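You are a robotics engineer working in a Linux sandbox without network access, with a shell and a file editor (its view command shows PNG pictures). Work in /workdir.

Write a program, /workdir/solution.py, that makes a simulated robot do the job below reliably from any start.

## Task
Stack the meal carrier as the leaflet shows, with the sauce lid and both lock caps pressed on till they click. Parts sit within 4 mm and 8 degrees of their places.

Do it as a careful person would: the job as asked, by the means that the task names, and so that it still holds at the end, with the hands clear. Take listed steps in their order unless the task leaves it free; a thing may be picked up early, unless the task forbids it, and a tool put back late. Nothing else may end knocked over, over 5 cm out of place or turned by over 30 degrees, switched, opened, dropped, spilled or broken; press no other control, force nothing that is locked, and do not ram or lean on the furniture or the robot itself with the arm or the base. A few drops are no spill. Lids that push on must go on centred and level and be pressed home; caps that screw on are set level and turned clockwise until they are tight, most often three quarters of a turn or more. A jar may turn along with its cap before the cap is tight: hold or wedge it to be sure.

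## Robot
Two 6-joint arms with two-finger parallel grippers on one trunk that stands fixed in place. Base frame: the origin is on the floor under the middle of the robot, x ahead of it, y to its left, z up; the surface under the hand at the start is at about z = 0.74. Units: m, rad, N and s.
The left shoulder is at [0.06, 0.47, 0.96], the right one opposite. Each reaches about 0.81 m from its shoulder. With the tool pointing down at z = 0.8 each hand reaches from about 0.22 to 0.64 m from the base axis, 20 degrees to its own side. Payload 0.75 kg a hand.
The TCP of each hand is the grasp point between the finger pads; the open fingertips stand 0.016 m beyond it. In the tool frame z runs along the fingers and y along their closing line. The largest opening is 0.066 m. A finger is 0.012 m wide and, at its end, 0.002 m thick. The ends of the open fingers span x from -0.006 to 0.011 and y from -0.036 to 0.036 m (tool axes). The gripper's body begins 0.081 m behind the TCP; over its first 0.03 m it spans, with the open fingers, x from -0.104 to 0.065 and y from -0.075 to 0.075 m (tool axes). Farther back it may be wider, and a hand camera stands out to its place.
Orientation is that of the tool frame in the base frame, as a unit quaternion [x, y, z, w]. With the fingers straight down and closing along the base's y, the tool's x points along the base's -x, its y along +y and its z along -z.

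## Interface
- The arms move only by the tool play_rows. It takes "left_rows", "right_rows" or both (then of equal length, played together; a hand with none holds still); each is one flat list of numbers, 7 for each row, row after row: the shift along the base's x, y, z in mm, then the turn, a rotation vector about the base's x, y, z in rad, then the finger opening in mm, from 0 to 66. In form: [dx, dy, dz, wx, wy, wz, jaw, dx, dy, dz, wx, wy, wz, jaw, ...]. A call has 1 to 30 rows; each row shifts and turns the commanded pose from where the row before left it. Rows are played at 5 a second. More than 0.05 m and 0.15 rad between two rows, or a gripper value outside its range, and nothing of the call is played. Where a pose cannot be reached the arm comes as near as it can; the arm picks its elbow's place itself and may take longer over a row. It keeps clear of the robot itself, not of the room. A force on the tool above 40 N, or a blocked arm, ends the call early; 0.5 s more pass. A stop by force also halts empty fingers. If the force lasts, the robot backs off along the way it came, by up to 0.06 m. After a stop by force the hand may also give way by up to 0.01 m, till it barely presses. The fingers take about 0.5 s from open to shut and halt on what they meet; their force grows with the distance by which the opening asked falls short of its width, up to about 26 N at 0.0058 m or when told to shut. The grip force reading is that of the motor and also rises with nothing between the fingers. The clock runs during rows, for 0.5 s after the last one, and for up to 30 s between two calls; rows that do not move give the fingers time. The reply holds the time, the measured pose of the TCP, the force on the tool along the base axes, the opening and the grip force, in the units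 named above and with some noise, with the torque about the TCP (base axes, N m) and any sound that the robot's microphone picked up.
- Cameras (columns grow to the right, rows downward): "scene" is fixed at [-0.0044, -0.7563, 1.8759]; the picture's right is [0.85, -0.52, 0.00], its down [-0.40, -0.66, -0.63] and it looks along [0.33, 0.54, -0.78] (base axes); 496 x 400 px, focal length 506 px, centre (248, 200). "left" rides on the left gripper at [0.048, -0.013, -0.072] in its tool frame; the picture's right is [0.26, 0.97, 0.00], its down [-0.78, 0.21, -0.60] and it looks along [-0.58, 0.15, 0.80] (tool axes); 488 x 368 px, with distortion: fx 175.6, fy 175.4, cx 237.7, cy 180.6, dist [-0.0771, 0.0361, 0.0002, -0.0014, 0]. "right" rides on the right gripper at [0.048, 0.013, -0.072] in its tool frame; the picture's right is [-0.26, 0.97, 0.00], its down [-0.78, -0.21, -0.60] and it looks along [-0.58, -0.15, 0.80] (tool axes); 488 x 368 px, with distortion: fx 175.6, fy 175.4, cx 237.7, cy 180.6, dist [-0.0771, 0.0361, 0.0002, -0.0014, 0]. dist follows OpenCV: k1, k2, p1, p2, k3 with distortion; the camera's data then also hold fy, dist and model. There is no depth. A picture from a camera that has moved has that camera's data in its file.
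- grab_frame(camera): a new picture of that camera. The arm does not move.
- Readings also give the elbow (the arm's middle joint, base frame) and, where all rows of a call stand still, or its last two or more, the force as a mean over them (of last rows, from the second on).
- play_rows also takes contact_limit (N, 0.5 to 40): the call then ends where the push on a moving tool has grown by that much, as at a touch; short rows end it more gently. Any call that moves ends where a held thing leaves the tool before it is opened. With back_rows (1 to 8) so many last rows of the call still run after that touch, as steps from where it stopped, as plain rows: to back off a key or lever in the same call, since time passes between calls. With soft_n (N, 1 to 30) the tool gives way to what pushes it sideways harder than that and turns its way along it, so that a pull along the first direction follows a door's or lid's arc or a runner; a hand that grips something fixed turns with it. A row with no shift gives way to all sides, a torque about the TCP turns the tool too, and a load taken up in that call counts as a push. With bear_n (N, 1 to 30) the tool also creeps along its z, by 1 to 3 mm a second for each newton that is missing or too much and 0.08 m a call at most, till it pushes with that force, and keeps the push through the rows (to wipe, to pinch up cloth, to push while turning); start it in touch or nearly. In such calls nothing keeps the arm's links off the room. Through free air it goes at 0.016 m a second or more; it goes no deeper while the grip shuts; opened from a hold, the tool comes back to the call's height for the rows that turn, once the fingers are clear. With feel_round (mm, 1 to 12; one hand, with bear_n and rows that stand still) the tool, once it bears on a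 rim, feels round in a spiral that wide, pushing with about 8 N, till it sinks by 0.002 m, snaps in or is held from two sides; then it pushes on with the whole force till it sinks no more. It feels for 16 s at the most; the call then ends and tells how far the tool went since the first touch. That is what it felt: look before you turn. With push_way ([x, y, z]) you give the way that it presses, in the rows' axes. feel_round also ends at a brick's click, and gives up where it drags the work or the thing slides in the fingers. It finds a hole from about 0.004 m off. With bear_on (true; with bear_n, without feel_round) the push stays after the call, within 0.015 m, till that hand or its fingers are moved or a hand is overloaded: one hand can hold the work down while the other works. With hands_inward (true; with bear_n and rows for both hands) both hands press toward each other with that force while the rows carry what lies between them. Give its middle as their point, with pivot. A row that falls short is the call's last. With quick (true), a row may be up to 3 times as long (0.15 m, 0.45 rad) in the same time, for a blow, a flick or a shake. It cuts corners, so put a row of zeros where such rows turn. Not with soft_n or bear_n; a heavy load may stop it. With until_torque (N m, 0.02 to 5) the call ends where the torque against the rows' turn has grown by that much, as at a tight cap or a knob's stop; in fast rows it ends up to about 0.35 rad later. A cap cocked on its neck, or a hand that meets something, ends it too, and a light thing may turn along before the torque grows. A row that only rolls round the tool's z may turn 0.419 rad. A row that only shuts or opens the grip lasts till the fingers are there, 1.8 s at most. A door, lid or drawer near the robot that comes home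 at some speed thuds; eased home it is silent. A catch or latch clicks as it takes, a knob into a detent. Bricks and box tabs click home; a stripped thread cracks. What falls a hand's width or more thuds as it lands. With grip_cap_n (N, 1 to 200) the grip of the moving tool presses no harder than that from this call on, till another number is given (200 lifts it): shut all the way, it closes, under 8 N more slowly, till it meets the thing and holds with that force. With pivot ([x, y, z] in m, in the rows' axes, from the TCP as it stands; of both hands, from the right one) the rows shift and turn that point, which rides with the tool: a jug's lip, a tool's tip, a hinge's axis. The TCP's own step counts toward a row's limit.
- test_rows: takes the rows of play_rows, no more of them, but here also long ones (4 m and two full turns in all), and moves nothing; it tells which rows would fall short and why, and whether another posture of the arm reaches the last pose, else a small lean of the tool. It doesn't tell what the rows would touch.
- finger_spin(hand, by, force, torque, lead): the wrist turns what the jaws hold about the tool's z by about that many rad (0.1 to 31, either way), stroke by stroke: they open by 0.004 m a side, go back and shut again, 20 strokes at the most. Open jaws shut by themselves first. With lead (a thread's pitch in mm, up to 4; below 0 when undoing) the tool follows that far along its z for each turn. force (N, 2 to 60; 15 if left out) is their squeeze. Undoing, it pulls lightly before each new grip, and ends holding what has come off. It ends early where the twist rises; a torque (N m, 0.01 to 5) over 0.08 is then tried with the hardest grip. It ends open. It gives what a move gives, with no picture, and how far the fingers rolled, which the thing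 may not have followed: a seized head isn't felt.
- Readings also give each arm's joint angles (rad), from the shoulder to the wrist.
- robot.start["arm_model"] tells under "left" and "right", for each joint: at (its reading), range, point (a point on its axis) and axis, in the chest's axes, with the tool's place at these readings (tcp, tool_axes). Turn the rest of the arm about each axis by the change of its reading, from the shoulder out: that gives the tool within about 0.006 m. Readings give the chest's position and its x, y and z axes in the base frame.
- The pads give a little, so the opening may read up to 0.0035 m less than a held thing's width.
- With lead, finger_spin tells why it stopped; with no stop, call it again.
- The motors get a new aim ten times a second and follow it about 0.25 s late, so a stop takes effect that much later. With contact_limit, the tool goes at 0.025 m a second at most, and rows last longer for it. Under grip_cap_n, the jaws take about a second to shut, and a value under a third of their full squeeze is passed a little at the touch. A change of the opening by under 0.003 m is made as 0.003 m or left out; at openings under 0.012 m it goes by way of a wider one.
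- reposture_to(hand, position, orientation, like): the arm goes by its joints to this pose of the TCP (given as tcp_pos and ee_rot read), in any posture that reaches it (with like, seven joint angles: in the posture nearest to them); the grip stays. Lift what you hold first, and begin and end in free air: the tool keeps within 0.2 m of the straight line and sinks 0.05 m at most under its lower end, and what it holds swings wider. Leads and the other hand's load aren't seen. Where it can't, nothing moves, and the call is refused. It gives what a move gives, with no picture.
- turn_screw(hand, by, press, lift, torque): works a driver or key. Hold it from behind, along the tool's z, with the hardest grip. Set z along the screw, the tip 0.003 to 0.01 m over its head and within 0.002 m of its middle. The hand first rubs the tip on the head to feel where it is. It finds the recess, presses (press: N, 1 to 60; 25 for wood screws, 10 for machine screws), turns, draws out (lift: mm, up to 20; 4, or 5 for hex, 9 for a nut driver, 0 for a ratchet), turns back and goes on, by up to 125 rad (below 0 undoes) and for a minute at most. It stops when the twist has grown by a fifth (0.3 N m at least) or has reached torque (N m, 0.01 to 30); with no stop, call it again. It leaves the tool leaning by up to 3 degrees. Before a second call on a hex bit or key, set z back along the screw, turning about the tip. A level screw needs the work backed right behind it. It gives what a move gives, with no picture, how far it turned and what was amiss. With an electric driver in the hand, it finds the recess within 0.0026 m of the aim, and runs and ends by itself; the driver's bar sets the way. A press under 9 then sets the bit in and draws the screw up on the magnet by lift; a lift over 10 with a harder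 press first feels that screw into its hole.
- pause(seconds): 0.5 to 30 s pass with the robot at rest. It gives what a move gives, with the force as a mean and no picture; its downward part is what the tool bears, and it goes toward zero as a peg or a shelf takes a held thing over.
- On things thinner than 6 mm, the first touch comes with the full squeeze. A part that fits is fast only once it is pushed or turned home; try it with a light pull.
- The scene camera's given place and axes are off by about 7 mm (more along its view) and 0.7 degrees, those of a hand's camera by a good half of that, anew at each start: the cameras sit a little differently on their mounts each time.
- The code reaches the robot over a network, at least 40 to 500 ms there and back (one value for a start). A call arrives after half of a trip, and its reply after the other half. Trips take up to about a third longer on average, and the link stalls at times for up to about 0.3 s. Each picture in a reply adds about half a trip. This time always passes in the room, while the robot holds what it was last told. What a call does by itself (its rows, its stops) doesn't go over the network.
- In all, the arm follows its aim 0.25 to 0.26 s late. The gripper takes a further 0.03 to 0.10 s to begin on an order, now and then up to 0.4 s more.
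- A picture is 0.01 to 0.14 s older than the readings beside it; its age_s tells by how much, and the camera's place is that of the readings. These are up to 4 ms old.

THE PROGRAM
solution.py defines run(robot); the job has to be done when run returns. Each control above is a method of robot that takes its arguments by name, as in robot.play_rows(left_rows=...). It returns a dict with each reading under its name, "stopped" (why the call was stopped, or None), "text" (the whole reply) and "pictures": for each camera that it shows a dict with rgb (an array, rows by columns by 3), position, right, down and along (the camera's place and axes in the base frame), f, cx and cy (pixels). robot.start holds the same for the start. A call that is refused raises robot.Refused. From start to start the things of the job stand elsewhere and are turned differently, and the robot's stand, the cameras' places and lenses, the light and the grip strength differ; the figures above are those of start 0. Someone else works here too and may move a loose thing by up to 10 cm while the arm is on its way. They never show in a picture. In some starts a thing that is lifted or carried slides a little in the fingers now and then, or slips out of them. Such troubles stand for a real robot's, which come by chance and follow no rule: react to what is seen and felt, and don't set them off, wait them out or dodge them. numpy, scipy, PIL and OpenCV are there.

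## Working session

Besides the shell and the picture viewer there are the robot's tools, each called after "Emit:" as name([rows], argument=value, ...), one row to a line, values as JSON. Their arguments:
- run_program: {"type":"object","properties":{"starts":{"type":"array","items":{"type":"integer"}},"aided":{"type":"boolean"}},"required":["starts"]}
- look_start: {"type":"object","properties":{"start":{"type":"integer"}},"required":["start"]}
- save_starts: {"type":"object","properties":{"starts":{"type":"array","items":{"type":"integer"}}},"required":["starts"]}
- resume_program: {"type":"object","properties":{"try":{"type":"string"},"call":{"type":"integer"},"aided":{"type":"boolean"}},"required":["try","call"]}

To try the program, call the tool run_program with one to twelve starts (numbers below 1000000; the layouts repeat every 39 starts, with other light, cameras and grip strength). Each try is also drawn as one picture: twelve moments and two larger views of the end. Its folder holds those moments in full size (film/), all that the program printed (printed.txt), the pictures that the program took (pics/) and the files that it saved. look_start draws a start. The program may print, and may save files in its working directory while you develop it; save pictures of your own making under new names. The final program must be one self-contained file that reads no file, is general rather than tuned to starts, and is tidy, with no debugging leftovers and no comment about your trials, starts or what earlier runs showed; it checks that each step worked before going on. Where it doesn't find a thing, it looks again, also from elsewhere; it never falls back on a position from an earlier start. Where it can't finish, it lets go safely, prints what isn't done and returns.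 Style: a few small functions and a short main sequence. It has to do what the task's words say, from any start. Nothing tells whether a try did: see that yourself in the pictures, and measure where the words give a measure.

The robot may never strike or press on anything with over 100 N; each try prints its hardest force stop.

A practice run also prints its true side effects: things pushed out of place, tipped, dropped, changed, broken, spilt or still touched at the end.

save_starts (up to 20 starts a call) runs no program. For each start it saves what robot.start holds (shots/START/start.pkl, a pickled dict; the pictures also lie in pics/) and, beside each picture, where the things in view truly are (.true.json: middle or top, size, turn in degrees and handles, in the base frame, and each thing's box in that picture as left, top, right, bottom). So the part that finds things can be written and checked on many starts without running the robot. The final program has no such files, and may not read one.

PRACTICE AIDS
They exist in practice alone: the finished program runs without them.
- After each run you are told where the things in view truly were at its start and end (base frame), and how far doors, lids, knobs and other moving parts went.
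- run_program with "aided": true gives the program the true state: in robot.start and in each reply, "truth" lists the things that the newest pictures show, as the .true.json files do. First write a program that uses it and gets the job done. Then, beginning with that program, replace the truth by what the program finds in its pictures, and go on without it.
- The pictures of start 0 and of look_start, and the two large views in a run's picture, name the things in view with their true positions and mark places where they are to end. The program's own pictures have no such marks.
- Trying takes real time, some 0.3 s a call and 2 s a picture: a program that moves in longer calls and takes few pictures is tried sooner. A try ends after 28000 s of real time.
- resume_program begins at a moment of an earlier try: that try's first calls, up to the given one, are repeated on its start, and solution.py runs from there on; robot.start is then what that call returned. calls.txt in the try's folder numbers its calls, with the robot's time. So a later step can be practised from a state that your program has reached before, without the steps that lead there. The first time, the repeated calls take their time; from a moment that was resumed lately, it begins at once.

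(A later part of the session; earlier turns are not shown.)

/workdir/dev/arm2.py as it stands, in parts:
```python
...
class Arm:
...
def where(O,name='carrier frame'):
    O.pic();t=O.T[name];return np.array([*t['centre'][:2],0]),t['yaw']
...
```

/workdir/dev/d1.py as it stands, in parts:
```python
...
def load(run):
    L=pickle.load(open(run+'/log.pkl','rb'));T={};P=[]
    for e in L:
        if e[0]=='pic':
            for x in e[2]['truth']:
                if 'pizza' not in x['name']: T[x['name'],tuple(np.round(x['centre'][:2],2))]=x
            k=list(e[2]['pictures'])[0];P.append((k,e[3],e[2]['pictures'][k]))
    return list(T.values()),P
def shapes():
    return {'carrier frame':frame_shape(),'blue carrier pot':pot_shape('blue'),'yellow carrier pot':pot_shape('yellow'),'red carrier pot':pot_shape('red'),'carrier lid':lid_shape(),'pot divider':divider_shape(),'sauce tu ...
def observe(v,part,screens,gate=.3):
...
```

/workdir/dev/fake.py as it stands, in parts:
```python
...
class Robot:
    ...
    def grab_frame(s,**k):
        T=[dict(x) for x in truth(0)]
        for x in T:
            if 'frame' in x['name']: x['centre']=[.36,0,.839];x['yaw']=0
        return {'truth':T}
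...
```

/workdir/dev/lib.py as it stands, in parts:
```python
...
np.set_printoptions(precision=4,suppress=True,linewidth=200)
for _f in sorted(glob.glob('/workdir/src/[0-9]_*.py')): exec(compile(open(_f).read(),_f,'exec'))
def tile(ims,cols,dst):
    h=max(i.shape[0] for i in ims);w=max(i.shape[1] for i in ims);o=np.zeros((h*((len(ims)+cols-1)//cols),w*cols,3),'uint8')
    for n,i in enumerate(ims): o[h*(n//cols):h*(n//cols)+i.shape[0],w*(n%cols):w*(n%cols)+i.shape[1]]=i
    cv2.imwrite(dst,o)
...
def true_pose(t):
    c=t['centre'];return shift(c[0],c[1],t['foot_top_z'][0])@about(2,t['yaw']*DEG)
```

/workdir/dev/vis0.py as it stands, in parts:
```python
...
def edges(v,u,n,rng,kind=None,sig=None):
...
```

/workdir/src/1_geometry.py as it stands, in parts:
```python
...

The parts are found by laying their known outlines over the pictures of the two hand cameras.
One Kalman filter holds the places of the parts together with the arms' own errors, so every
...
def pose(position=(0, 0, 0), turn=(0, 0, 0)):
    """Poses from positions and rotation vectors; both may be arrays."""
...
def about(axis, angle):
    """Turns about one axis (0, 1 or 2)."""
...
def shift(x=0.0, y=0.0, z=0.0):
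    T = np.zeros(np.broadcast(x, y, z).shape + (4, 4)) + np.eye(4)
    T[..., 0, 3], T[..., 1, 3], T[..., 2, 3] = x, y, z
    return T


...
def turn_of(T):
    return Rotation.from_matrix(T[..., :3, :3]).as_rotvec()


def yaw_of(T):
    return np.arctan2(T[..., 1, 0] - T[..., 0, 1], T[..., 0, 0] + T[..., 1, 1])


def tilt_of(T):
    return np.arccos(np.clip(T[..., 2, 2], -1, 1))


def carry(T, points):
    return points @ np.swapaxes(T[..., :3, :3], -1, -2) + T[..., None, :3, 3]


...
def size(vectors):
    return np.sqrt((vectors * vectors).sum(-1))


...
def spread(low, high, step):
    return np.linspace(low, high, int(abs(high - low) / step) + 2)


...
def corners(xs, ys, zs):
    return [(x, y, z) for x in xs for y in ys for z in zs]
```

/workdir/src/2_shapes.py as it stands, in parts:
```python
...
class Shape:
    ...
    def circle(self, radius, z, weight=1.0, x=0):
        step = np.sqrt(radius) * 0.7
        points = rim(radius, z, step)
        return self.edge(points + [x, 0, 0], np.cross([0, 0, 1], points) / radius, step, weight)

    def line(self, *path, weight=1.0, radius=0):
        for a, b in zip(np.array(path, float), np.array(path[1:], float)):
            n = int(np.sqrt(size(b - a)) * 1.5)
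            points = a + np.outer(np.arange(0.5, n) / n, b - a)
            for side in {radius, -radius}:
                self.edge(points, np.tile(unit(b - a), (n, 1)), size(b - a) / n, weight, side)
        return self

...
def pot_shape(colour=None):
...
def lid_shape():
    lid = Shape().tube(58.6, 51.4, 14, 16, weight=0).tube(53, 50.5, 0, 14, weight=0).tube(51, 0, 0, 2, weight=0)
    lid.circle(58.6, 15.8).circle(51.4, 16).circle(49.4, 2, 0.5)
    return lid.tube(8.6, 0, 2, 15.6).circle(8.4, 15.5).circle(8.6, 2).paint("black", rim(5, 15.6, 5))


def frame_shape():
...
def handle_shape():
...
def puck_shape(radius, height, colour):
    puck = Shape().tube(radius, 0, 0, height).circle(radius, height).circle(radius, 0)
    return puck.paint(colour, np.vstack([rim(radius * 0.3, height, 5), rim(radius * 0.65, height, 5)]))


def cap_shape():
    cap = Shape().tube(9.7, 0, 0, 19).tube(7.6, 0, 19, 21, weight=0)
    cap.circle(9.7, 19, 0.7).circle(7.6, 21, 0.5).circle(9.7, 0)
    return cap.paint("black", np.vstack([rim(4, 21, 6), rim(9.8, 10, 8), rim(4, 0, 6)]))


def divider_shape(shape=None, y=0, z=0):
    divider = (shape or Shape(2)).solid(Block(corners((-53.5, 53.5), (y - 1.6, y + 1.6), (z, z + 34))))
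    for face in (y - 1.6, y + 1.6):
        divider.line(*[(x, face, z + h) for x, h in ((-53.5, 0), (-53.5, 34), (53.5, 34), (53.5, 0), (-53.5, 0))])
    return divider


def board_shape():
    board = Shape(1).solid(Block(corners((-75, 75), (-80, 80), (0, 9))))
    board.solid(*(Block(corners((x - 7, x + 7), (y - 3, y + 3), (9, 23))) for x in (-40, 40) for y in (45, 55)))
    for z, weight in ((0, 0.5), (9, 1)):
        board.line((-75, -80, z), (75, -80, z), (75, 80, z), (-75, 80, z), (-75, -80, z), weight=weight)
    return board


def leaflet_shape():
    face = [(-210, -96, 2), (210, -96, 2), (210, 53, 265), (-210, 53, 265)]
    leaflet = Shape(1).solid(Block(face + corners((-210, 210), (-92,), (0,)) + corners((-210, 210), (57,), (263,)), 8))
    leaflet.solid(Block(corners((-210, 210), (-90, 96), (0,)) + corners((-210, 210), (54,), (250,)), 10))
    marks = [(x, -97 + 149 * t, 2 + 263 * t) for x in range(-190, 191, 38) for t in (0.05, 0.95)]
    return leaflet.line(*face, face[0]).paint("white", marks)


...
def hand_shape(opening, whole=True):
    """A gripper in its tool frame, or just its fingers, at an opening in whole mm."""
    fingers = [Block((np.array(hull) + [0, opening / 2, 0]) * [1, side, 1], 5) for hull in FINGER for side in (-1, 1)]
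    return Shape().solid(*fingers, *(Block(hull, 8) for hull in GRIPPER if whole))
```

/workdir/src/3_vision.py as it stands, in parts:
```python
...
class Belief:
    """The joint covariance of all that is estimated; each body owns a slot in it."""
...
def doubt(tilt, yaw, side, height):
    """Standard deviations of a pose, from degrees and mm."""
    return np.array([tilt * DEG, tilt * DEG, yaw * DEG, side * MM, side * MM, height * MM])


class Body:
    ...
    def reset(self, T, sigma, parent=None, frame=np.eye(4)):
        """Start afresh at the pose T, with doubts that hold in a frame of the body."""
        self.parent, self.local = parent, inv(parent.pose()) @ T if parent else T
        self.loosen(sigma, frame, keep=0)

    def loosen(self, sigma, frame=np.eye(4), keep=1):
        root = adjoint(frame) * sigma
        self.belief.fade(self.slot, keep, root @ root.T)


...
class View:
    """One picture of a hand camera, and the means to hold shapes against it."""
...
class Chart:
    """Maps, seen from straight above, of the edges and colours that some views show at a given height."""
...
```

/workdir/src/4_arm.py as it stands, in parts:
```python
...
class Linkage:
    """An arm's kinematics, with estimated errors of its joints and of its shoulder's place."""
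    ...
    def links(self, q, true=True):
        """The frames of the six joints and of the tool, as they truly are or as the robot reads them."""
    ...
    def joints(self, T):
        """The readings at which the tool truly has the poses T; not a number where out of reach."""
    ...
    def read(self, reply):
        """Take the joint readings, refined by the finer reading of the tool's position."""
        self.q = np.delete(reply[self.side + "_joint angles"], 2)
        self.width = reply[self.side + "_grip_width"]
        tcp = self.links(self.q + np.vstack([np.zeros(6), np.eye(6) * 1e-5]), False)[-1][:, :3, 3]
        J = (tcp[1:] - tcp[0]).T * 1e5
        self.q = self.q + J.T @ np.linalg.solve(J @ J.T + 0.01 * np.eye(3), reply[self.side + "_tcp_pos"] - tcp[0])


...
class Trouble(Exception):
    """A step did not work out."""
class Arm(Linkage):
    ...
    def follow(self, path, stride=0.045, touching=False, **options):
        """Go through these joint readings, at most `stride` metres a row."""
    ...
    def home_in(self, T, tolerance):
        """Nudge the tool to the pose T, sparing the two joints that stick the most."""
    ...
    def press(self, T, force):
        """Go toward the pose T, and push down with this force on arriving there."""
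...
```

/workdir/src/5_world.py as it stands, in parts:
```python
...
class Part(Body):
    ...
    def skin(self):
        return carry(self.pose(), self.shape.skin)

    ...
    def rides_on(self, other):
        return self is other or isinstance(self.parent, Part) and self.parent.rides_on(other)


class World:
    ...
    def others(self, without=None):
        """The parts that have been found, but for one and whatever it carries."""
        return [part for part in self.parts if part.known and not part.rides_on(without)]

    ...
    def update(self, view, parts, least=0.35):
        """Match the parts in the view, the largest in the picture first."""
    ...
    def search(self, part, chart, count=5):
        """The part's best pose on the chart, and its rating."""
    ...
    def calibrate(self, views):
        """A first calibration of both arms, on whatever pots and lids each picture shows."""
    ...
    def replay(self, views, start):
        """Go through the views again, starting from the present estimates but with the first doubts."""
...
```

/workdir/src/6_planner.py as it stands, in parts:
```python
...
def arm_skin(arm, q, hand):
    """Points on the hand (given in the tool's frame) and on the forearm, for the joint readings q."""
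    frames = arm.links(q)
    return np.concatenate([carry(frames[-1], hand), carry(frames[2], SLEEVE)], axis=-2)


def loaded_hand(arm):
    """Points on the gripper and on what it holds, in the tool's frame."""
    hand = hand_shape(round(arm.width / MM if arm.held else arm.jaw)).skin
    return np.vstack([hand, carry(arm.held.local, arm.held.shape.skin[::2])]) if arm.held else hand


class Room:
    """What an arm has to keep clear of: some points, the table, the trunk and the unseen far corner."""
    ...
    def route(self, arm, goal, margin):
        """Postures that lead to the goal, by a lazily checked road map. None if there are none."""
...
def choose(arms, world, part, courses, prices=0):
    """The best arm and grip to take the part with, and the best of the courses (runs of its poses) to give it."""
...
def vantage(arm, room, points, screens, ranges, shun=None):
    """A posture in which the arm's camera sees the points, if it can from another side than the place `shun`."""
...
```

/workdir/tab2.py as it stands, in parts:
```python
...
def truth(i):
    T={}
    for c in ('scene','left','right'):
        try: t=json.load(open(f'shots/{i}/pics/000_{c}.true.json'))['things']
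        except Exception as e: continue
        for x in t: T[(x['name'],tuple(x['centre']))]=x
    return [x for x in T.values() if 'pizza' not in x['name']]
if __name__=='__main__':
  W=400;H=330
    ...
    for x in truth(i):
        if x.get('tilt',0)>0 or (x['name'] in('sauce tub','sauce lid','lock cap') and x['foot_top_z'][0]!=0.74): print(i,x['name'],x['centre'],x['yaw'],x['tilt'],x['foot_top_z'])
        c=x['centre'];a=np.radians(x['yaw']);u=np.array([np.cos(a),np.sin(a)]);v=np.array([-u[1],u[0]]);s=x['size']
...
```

```bash
cd /workdir; cat > src/7_job.py <<'E'


# ---------------------------------------------------------------- looking, taking and setting down

# Right-hand poses that together show the whole table: x, y, z, bearing, tilt, roll. The first is the place of rest.
SURVEY = [(0.30, -0.44, 1.05, 10, 0, 0), (0.50, -0.50, 1.05, -10, 22, 10), (0.42, -0.36, 1.06, 15, 0, -85),
          (0.50, -0.22, 1.05, 5, 20, -10), (0.37, -0.16, 1.05, 25, 48, 0), (0.40, -0.12, 1.04, 80, 18, 0),
          (0.29, -0.14, 1.04, -10, 5, 0), (0.42, -0.38, 1.07, -15, -8, 10)]
SLIDE = np.array([1 * DEG, 4 * DEG, 1.5 * DEG, 2 * MM, 0.4 * MM, 2 * MM])     # of a part between the pads


def survey_posture(arm, x, y, z, bearing, tilt, roll):
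    return arm.joints(shift(x, y * arm.sign, z) @ about(2, bearing * arm.sign * DEG)
                      @ about(1, np.pi - tilt * DEG) @ about(2, roll * arm.sign * DEG))


class Cell:
    """The two arms and what they know of the table."""

    def __init__(self, robot):
        self.robot, self.world = robot, World()
        self.arms = [Arm(robot, self.world.belief, side) for side in ("left", "right")]

    def other(self, arm):
        return self.arms[arm is self.arms[0]]

    def room(self, arm, *clouds):
        other = self.other(arm)
        return Room([part.skin() for part in self.world.others(arm.held)]
                    + [arm_skin(other, other.q, loaded_hand(other)), *clouds])

    def move(self, arm, q):
        room = self.room(arm)
        path = np.isfinite(q).all() and (room.route(arm, q, 0.022) or room.route(arm, q, 0.008))
        if not path or not arm.follow(path):
            raise Trouble("there is no free way")

    def park(self, arm):
        q = survey_posture(arm, *SURVEY[0])
        if size(q - arm.q) > 0.15:
            self.move(arm, q)

    def grab(self, arm):
        other = self.other(arm)
        picture = self.robot.grab_frame(camera=arm.side)["pictures"][arm.side]
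        return View(arm, picture, [(hand_shape(round(other.width / MM)), other.pose())])

    def look(self, arm, part):
        """Take a picture and learn from it. Tells how well the part fits it; None if it is out of sight."""
        view = self.grab(arm)
        near = [other for other in self.world.others() if size(other.pose()[:2, 3] - part.pose()[:2, 3]) < 0.2]
        match = self.world.update(view, near).get(part)
        return match and match.quality

    def sweep(self, arm):
        """Pictures from all of the arm's survey poses."""
        views = []
        for place in SURVEY:
            arm.follow([survey_posture(arm, *place)])
            views.append(self.grab(arm))
        arm.follow([survey_posture(arm, *SURVEY[0])])
        return views

    def survey(self):
        """Calibrate the arms and find all parts."""
        for arm in self.arms:
            T = shift(x=-0.02, z=max(0, 1.04 - arm.pose()[2, 3])) @ arm.pose()
            wrist = T[:3, 3] - HAND * T[:3, 2] - arm.shoulder
            arm.line(shift(*wrist * min(0, 0.59 / size(wrist) - 1)) @ T, 0.03)
            arm.follow([survey_posture(arm, *SURVEY[0])])
        views = [view for arm in self.arms for view in self.sweep(arm)]
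        start = self.world.belief.cov.copy()
        self.world.calibrate(views)
        chart = Chart(views)
        for part in self.world.parts:
            if part.name != "divider":
                self.spot(part, chart, 0.15)
        self.world.replay(views, start)

    def spot(self, part, chart, least):
        """Search the chart for the part. Tells whether it is there."""
        rating, T = self.world.search(part, chart)
        if rating > least:
            part.reset(T, part.doubt(*(0.1, 2, 3, 0.3) if tilt_of(T) < 0.01 else (5, 5, 3, 3)))
            part.known = True
        return rating > least

    def close_views(self, part, count):
        """Pictures of the part's last place from several sides, taken with a free hand."""
        points, views = part.skin()[::20], []
        ranges = [0.17 + np.ptp(points, axis=0).max() * 0.8, 0.33]
        arms = sorted((arm for arm in self.arms if not arm.held), key=lambda arm: size(arm.shoulder - points[0]))
        for arm in arms[:1] * count:
            self.park(self.other(arm))
            arm.jaw = 66
            q = vantage(arm, self.room(arm), points, self.world.screens(part), ranges,
                        views[-1].pose[:3, 3] if views else None)
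            if q is not None:
                self.move(arm, q)
                views.append(self.grab(arm))
                self.world.update(views[-1], self.world.others(part))
        return views

    def find(self, part):
        """Look for a part again: round its last place, then all over the table."""
        last, views = part.pose()[:2, 3], self.close_views(part, 2)
        if not self.spot(part, Chart(views, last - 0.16, last + 0.16), 0.3):
            for arm in self.arms:
                self.park(arm)
            views = [view for arm in self.arms if not arm.held for view in self.sweep(arm)]
            if not self.spot(part, Chart(views), 0.2):
                raise Trouble("it is nowhere to be seen")
        for view in views:
            self.world.update(view, [part])

    def pick(self, part, plan):
        arm, hold = plan.arm, part.hold
        self.park(self.other(arm))
        arm.jaw = hold.opening
        self.move(arm, arm.joints(part.pose() @ plan.reach @ BACK))
        part.loosen(part.doubt(0.3, 2, 3, 0.3))
        if (self.look(arm, part) or 0) < 0.35:
            raise Trouble("it is not where it was")
        arm.line(part.pose() @ plan.reach @ shift(z=-0.003), contact_limit=22)
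        self.look(arm, part)
        arm.home_in(part.pose() @ plan.reach, 0.0011)
        arm.grip(0)
        if not max(0.0007, hold.width - 0.005) < arm.width < hold.width + 0.003:
            self.withdraw(arm, hold.opening)
            raise Trouble("the fingers missed it")
        slip = inv(hold.pads) @ inv(arm.pose()) @ part.pose() @ plan.grip @ hold.pads
        slip = pose(slip[:3, 3] * [1, 0, 1], turn_of(slip) * [0, 1, 0])
        part.reset(arm.pose() @ hold.pads @ slip @ inv(plan.grip @ hold.pads),
                   SLIDE * [1.5, 0.5, 3 if part.shape.turns else 1, 0.6, 1, 0.6], arm, plan.grip @ hold.pads)
        arm.held = part

    def withdraw(self, arm, opening):
        arm.grip(opening)
        arm.line(arm.pose() @ BACK, 0.025)

    def release(self, arm, T, sigma, base=None):
        """Let go of what the arm holds; it is taken to come to rest at T."""
        part, arm.held = arm.held, None
        part.reset(T, sigma, base)
        self.withdraw(arm, part.hold.opening)

    def put_aside(self, part, reserved):
        """Take a part to a free place on the table where it is easy to pick up, clear of the reserved points."""
        spots, prices = free_spots(self, part, reserved)
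        plan = choose(self.arms, self.world, part, np.stack([LIFT @ spots, spots], axis=1), prices[:, None])
        if not plan:
            raise Trouble("it cannot be reached")
        arm, spot = plan.arm, spots[plan.course]
        self.pick(part, plan)
        arm.line(LIFT @ arm.pose())
        self.move(arm, arm.joints(LIFT @ spot @ inv(part.local)))
        arm.line(spot @ inv(part.local), 0.01, contact_limit=20)
        arm.press(spot @ inv(part.local), 1)
        self.release(arm, spot, part.doubt(0.1, 4, 4, 0.2))
        self.look(arm, part)


def free_spots(cell, part, reserved, count=60):
    """The best poses in which to leave a part on the table, and their prices."""
    taken = cKDTree(np.vstack([other.skin() for other in cell.world.others(part)] + [reserved])[:, :2])
    places = np.array(corners(spread(0.27, 0.62, 0.02), spread(-0.46, 0.5, 0.02), [TABLE]))
    yaws = np.arange(0, 180, 30 if part.shape.turns else 180) * DEG
    spots = (shift(*places.T)[:, None] @ about(2, yaws)).reshape(-1, 4, 4)
    outline = part.shape.skin[::len(part.shape.skin) // 80 + 1]
    gaps = taken.query(carry(spots, outline)[..., :2], distance_upper_bound=0.07)[0].min(1).clip(None, 0.07)
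    reach = np.min([size(spots[:, :2, 3] - arm.shoulder[:2]) for arm in cell.arms], axis=0)
    prices = 10 * (1 - gaps / 0.07) ** 2 + ((reach - 0.42) / 0.15) ** 2 + 3 * size(spots[:, :2, 3] - part.pose()[:2, 3])
    best = [i for i in np.argsort(prices)[:count] if gaps[i] > 0.012]
    if not part.shape.turns:
        yaws = np.arange(0, 360, 30) * DEG
        return (spots[best[::5], None] @ about(2, yaws)).reshape(-1, 4, 4), np.repeat(prices[best[::5]], len(yaws))
    return np.concatenate([spots[best], spots[best] @ about(2, np.pi)]), np.tile(prices[best], 2)
E
cat > src/8_task.py <<'E'


# ---------------------------------------------------------------- the frame

ROD, ROD_TOP = 0.071, 0.938
WORKPLACE = np.array([0.325, 0.005])     # where both hands reach over the rods


def off_workplace(T):
    """How far frame poses lie from the workplace, as a share of what is allowed."""
    return size((T[..., :2, 3] - WORKPLACE) / [0.04, 0.04])


def drags(frame):
    """Courses on which the frame trails behind one of its rods to the workplace, and which rod leads (0 or 1)."""
    courses, rods = [], []
    for rod in (0, 1):
        start = frame.pose() @ about(2, rod * np.pi)
        grip = (start @ shift(x=ROD))[:3, 3]
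        ways = np.array(corners(spread(0.22, 0.44, 0.015), spread(-0.12, 0.12, 0.015), [grip[2]])) - grip
        ways = ways[:, None] * np.linspace(0, 1, 7)[:, None]
        heading = np.arctan2(ways[:, -1:, 1], ways[:, -1:, 0])
        skew = 2 * np.arctan(np.tan((yaw_of(start) - heading) / 2) * np.exp(-size(ways) / 0.16))
        T = shift(*np.moveaxis(grip + ways, -1, 0)) @ about(2, heading + skew) @ shift(x=-ROD) @ about(2, rod * np.pi)
        courses.append(T[(off_workplace(T[:, -1]) < 0.6) & (abs(skew[:, 0]) < 125 * DEG)])
        rods += [rod] * len(courses[-1])
    return np.concatenate(courses), np.array(rods)


def blockers(world, frame, course):
    """The parts in the way of the frame on a course, and the ground that it needs."""
    foot = frame.shape.skin[frame.shape.skin[:, 2] < 0.001][::5]
    ground = carry(course, foot).reshape(-1, 3)
    tree = cKDTree(ground[:, :2])
    return [part for part in world.others(frame)
            if part.hold and tree.query(part.skin()[::5, :2], distance_upper_bound=0.02)[0].min() < 0.02], ground


def bring_frame(cell, frame):
    """One step toward having the frame at the workplace: clear a part out of its way, or drag it there."""
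    courses, rods = drags(frame)
    prices = np.array([3 * len(blockers(cell.world, frame, course)[0]) for course in courses]) + 3 * off_workplace(courses[:, -1])
    on_rod = frame.hold.grips[:, 0, 3] < 0
    plan = choose(cell.arms, cell.world, frame, courses, np.where(rods[:, None] == on_rod, prices[:, None], np.inf))
    if not plan:
        raise Trouble("its rods cannot be reached")
    arm, course = plan.arm, courses[plan.course]
    parts, ground = blockers(cell.world, frame, course)
    if parts:
        return attempt(cell, parts[0], cell.put_aside, np.vstack([ground, rim(0.13, 0, 0.01) + [*WORKPLACE, 0]]))
    cell.pick(frame, plan)
    for T in course:
        arm.line(shift(z=0.016) @ T @ plan.grip, 0.012, touching=True, rest=0)
    arm.line(course[-1] @ plan.grip, 0.008, touching=True)
    cell.release(arm, course[-1], frame.doubt(0.1, 10, 10, 0.2))
    cell.find(frame)


# ---------------------------------------------------------------- stacking

Seat = namedtuple("Seat", "base local entry snaps")


def seat(base, height, entry, x=0, yaw=0, snaps=False):
    """A part's place on another, and from how far above it is lowered in; in mm and degrees."""
    return Seat(base, shift(x * MM, 0, height * MM) @ about(2, yaw * DEG), entry * MM, snaps)


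def hover(seat):
    """How far above its seat a part is clear of the rods."""
    return max(seat.entry + 0.015, ROD_TOP + 0.007 - (seat.base.pose() @ seat.local)[2, 3])


def astray(part, T, tilt):
    """Whether the part is away from the pose T."""
    error = inv(T) @ part.pose()
    yaw = np.sin(yaw_of(error)) * bool(part.shape.turns)
    return size(error[:2, 3]) > 0.004 or abs(error[2, 3]) > 0.0035 or tilt_of(error) > tilt * DEG or abs(yaw) > 0.1


def inspect(cell, part, base, *arms):
    """Look at a held part and at what it goes on; both may have shifted."""
    part.loosen(SLIDE * 0.6, inv(part.local) @ part.hold.pads)
    for other in cell.world.others():
        if base.rides_on(other):
            other.loosen(other.doubt(0.1, 0.4, 0.4, 0.1) * (1 if other.parent else 2))
    return max(cell.look(arm, part) or 0 for arm in arms)


def post_watcher(cell, arm, part, tool, seat):
    """Bring the other hand's camera to where it sees the part go in, out of the working arm's way."""
    watcher, hand = cell.other(arm), loaded_hand(arm)
    poses = np.array([tool(height) for height in spread(0, hover(seat), 0.04)] + [tool(0) @ BACK])
    postures = arm.joints(poses)
    swept = arm_skin(arm, postures[np.isfinite(postures[:, 0])], hand).reshape(-1, 3)
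    points = carry(tool(seat.entry - 0.01) @ part.local, part.shape.edges[::4, :3])
    screens = [(hand_shape(round(arm.width / MM)), tool(seat.entry))]
    screens += [(other.shape, other.pose()) for other in cell.world.others(part) if other.pose()[2, 3] > 0.743]
    watcher.jaw = 66
    q = vantage(watcher, cell.room(watcher, swept), points, screens, [0.17, 0.2, 0.23, 0.27],
                (tool(seat.entry) @ arm.camera.local)[:3, 3])
    if q is not None:
        cell.move(watcher, q)
    return watcher


def insert(cell, arm, part, seat):
    """Lower the held part into its seat, watched from two sides, and press it home if it snaps."""
    def goal(height):
        return shift(z=height) @ seat.base.pose() @ seat.local

    def tool(height):
        return goal(height) @ inv(part.local)

    cell.move(arm, arm.joints(tool(hover(seat))))
    inspect(cell, part, seat.base, arm)
    watcher = post_watcher(cell, arm, part, tool, seat)
    arm.line(tool(hover(seat)))
    depth = seat.entry - 0.026 if seat.entry > 0.04 else 0
    for _ in range(4):
        arm.line(tool(seat.entry), contact_limit=22)
        inspect(cell, part, seat.base, arm, watcher)
        arm.home_in(tool(seat.entry), 0.0006)
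        arm.heard = ""
        arm.line(tool(depth + 0.002), 0.005, touching=True, contact_limit=22)
        arm.press(tool(depth), 2)
        inspect(cell, part, seat.base, arm, watcher)
        if "snap" not in arm.heard and astray(part, goal(depth), 10):
            continue
        if depth:
            arm.line(tool(0.003), 0.01, touching=True, contact_limit=22)
            arm.press(tool(0), 2)
        for force in (7, 10, 13, 16):
            if seat.snaps and "snap" not in arm.heard:
                arm.press(tool(0), force)
        if not seat.snaps or "snap" in arm.heard:
            arm.press(tool(0), 0)
            cell.release(arm, goal(0), part.doubt(2, 2, 1.5, 1.5), seat.base)
            return watcher
    raise Trouble("it does not go in")


def stack(cell, part, seat):
    """Take a part to its seat, by way of a handier place if need be, and check that it sits there."""
    turns = about(2, np.arange(0, 360, 180 if part.shape.turns else 15) * DEG)
    seats = seat.base.pose() @ seat.local @ turns
    courses = shift(z=np.array([hover(seat), seat.entry, 0])) @ seats[:, None]
    plan = choose(cell.arms, cell.world, part, courses)
    if not plan:
        cell.put_aside(part, rim(0.14, 0, 0.01) + [*WORKPLACE, 0])
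        plan = choose(cell.arms, cell.world, part, courses)
    if not plan:
        raise Trouble("no grip suits its place")
    cell.pick(part, plan)
    plan.arm.line(LIFT @ plan.arm.pose(), 0.01)
    seat = seat._replace(local=seat.local @ turns[plan.course])
    watcher = insert(cell, plan.arm, part, seat)
    seen = max(cell.look(arm, part) or 0 for arm in (plan.arm, watcher))
    if not seat.snaps and (seen < 0.25 or astray(part, seat.base.pose() @ seat.local, 4)):
        raise Trouble("it does not sit right")


def attempt(cell, part, action, *arguments):
    """Try an action on a part a few times, finding the part again after each mishap."""
    for tries_left in range(3, -1, -1):
        try:
            return action(part, *arguments)
        except Trouble as trouble:
            print(f"{part.name}: {trouble}")
            if not tries_left:
                raise
            for arm in cell.arms:
                if arm.held:
                    arm.held = None
                    part.reset(part.pose(), part.doubt(1, 1, 1, 1))
                    cell.withdraw(arm, 66)
            cell.find(part)


def all_round(height):
    return shift(z=height * MM) @ about(2, np.arange(0, 180, 15) * DEG)


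def list_parts(world):
    """Enter the parts, those that are easiest to find first. Gives the frame and the leaflet's steps."""
    leaning = (-45, -35, -25, -15, 0, 15, 25, 35, 45)
    world.add("leaflet", leaflet_shape(), 0)
    pots = []
    for colour in ("blue", "yellow", "red"):
        bearings = np.array([20, 32] if colour == "blue" else [5, 18, 32])
        walls = about(2, np.r_[bearings, -bearings, 180 + bearings, 180 - bearings] * DEG) @ shift(0, 0.0563, 0.0395)
        pots.append(world.add(colour + " pot", pot_shape(colour), 60, hold(walls, (-25, -12, 0, 12, 25), 3, 26)))
    blue, yellow, red = pots
    lids = [world.add("lid", lid_shape(), 60, hold(all_round(11), leaning, 18, 44)) for _ in pots]
    rods = np.concatenate([shift(x) @ all_round(125) for x in (ROD, -ROD)])
    frame = world.add("frame", frame_shape(), 62, hold(rods, (45, 60), 4, 44, depth=34))
    board = world.add("board", divider_shape(board_shape(), 50, 9), 0)
    divider = world.add("divider", divider_shape(), 5, hold(shift(np.array([-0.015, 0, 0.015]), 0, 0.0255), leaning[1:-1],
                                                             3, 26, leans=(0, -7, 7, -14, 14, -21, 21)))
    handle = world.add("handle", handle_shape(), 15, hold(shift(z=[0.0352]), leaning, 17, 44, depth=9))
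    tub = world.add("sauce tub", puck_shape(20, 28, "yellow").circle(18, 28), 22, hold(all_round(19), leaning, 39, 62))
    sauce_lid = world.add("sauce lid", puck_shape(23.4, 9.4, "green"), 25, hold(all_round(7.5), leaning, 46, 66))
    caps = [world.add("lock cap", cap_shape(), 15, hold(all_round(13.5), leaning + (-55, 55), 19, 44)) for _ in range(2)]
    return frame, board, [
        (blue, seat(frame, 5, 163)), (divider, seat(blue, 3, 57, yaw=90)), (lids[0], seat(blue, 41, 20)),
        (yellow, seat(frame, 62, 106)), (tub, seat(yellow, 3, 13)), (sauce_lid, seat(tub, 22.4, 10, snaps=True)),
        (lids[1], seat(yellow, 41, 20)), (red, seat(frame, 119, 49)), (lids[2], seat(red, 41, 20)),
        (handle, seat(frame, 176, 29)),
        (caps[0], seat(frame, 185, 18, x=71, snaps=True)), (caps[1], seat(frame, 185, 18, x=-71, snaps=True))]


def run(robot):
    cell = Cell(robot)
    frame, board, steps = list_parts(cell.world)
    cell.survey()
    divider = steps[1][0]
    board.shape, divider.known = board_shape(), True
    divider.reset(board.pose() @ shift(0, 0.05, 0.009), divider.doubt(0.5, 0.5, 1, 0.2), board)
    try:
        for _ in range(8):
            if off_workplace(frame.pose()) > 1:
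                attempt(cell, frame, functools.partial(bring_frame, cell))
        for part, place in steps:
            attempt(cell, part, functools.partial(stack, cell), place)
        for arm in cell.arms:
            cell.park(arm)
    except Trouble as trouble:
        print("Not done:", trouble)
E
cat > dev/plan.py <<'E'
"""planner test: ideal arms, perfect sight"""
from lib import *
sys.path.insert(0,'/workdir')
from tab2 import truth
NAMES={'blue pot':'blue carrier pot','yellow pot':'yellow carrier pot','red pot':'red carrier pot','lid':'carrier lid','frame':'carrier frame','handle':'carrier handle','leaflet':'meal carrier leaflet','board':'drying board','divider':'pot divider'}
def layout(i):
    T=truth(i)
    for r in glob.glob('/workdir/runs/*_start%d/log.pkl'%i):
        if '019' in r:
            for e in pickle.load(open(r,'rb')):
                if e[0]=='pic':
                    for x in e[2]['truth']:
                        if 'pizza' not in x['name'] and not any(x['name']==t['name'] and size(np.subtract(x['centre'],t['centre']))<.01 for t in T): T.append(x)
    return T
class Robot:
    def __init__(s,i):
        s.start=pickle.load(open(f'/workdir/shots/{i}/start.pkl','rb'));s.d=dict(s.start);s.L={k:Linkage(Belief(),k) for k in('left','right')};s.P={};s.clock=0;s.pics=0
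        for k,a in s.L.items(): a.read(s.d);s.P[k]=a.links(a.q-SAG)[-1]
    def play_rows(s,contact_limit=None,**kw):
        s.d=dict(s.d,stopped=None,text='',heard='snap');s.clock+=.9
        for k,a in s.L.items():
            if k+'_rows' in kw:
                T=s.P[k]
                for r in np.reshape(kw[k+'_rows'],(-1,7)):
                    assert size(r[:3])<50 and size(r[3:6])<.15,r
                    p=T[:3,3]+r[:3]/1000;T=pose(turn=r[3:6])@T;T[:3,3]=p;s.clock+=max(.2,size(r[:3])/25*bool(contact_limit))
                    q=a.joints(T);assert np.isfinite(q).all();a.q=a.q+0;a.q=np.clip(a.q,q+SAG-FRICTION,q+SAG+FRICTION)
                s.P[k]=T;s.d[k+'_joint angles']=np.insert(a.q,2,0);s.d[k+'_tcp_pos']=a.pose()[:3,3];s.d[k+'_grip_width']=r[6]/1000 or s.want
        return s.d
def test(i,verbose=0):
    T=layout(i);rb=Robot(i);out=[];t0=time.time()
    def survey(cell):
        for arm in cell.arms: arm.follow([survey_posture(arm,*SURVEY[0])])
        left=list(T)
        for p in cell.world.parts:
            c=[t for t in left if t['name']==NAMES.get(p.name,p.name)]
            if c:
                t=c[0];left.remove(t);X=true_pose(t)
                if t['tilt']>80: X=shift(*t['centre'])@about(2,t['yaw']*DEG)@LYING
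                elif t['tilt']: X=shift(z=.006)@X
            elif p.name=='board': X=true_pose([t for t in T if 'div' in t['name']][0])@shift(0,-.05,-.009)
            elif p.name=='leaflet': X=shift(max(.76,max(t['centre'][0] for t in T if abs(t['centre'][1])<.25)+.17),.05,.74)@about(2,-np.pi/2)
            else: X=shift(.3,-.55-.06*len(out),.74);out.append('MISSING '+p.name)
            p.reset(X,np.zeros(6));p.known=True
    def look(cell,arm,part): rb.pics+=1;return 1
    pick0,aside0=ORIG
    def pick(cell,part,plan):
        rb.want=part.hold.width;X=part.pose()@plan.reach
        out.append('%s:%s%d%s'%(part.name.split()[-1][:3] if 'sauce' not in part.name else 's'+part.name[6],plan.arm.side[0],tilt_of(-X)/DEG+.5,'' if np.allclose(plan.grip,plan.reach) else '~%d'%(size(turn_of(inv(plan.grip)@plan.reach))/DEG+.5)));pick0(cell,part,plan)
    def aside(cell,part,r): out.append('(');aside0(cell,part,r);out.append(')')
    Cell.survey,Cell.look,Cell.find,Cell.pick,Cell.put_aside=survey,look,lambda c,p:0,pick,aside
    globals()['print']=lambda *a:out.append('!!'+' '.join(map(str,a)))
    try: run(rb)
    except Exception as e:
        if verbose: raise
        out.append('CRASH '+repr(e))
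    del globals()['print']
    print(i,' '.join(out),'sim %d pics %d cpu %d'%(rb.clock,rb.pics,time.time()-t0),flush=True)
ORIG=Cell.pick,Cell.put_aside
if __name__=='__main__':
    for i in eval(sys.argv[1]): test(i,len(sys.argv)>2)
E
time python dev/plan.py [0] v
```

```text
0 ( han:l0 ) fra:l60 pot:l25 div:r15 lid:r25 pot:l0 st:r0 sl:r0 lid:r25 pot:l0 lid:r15 han:l15 cap:r25 cap:r15 sim 583 pics 113 cpu 30
real	0m31.810s
user	0m31.359s
sys	0m0.209s
```

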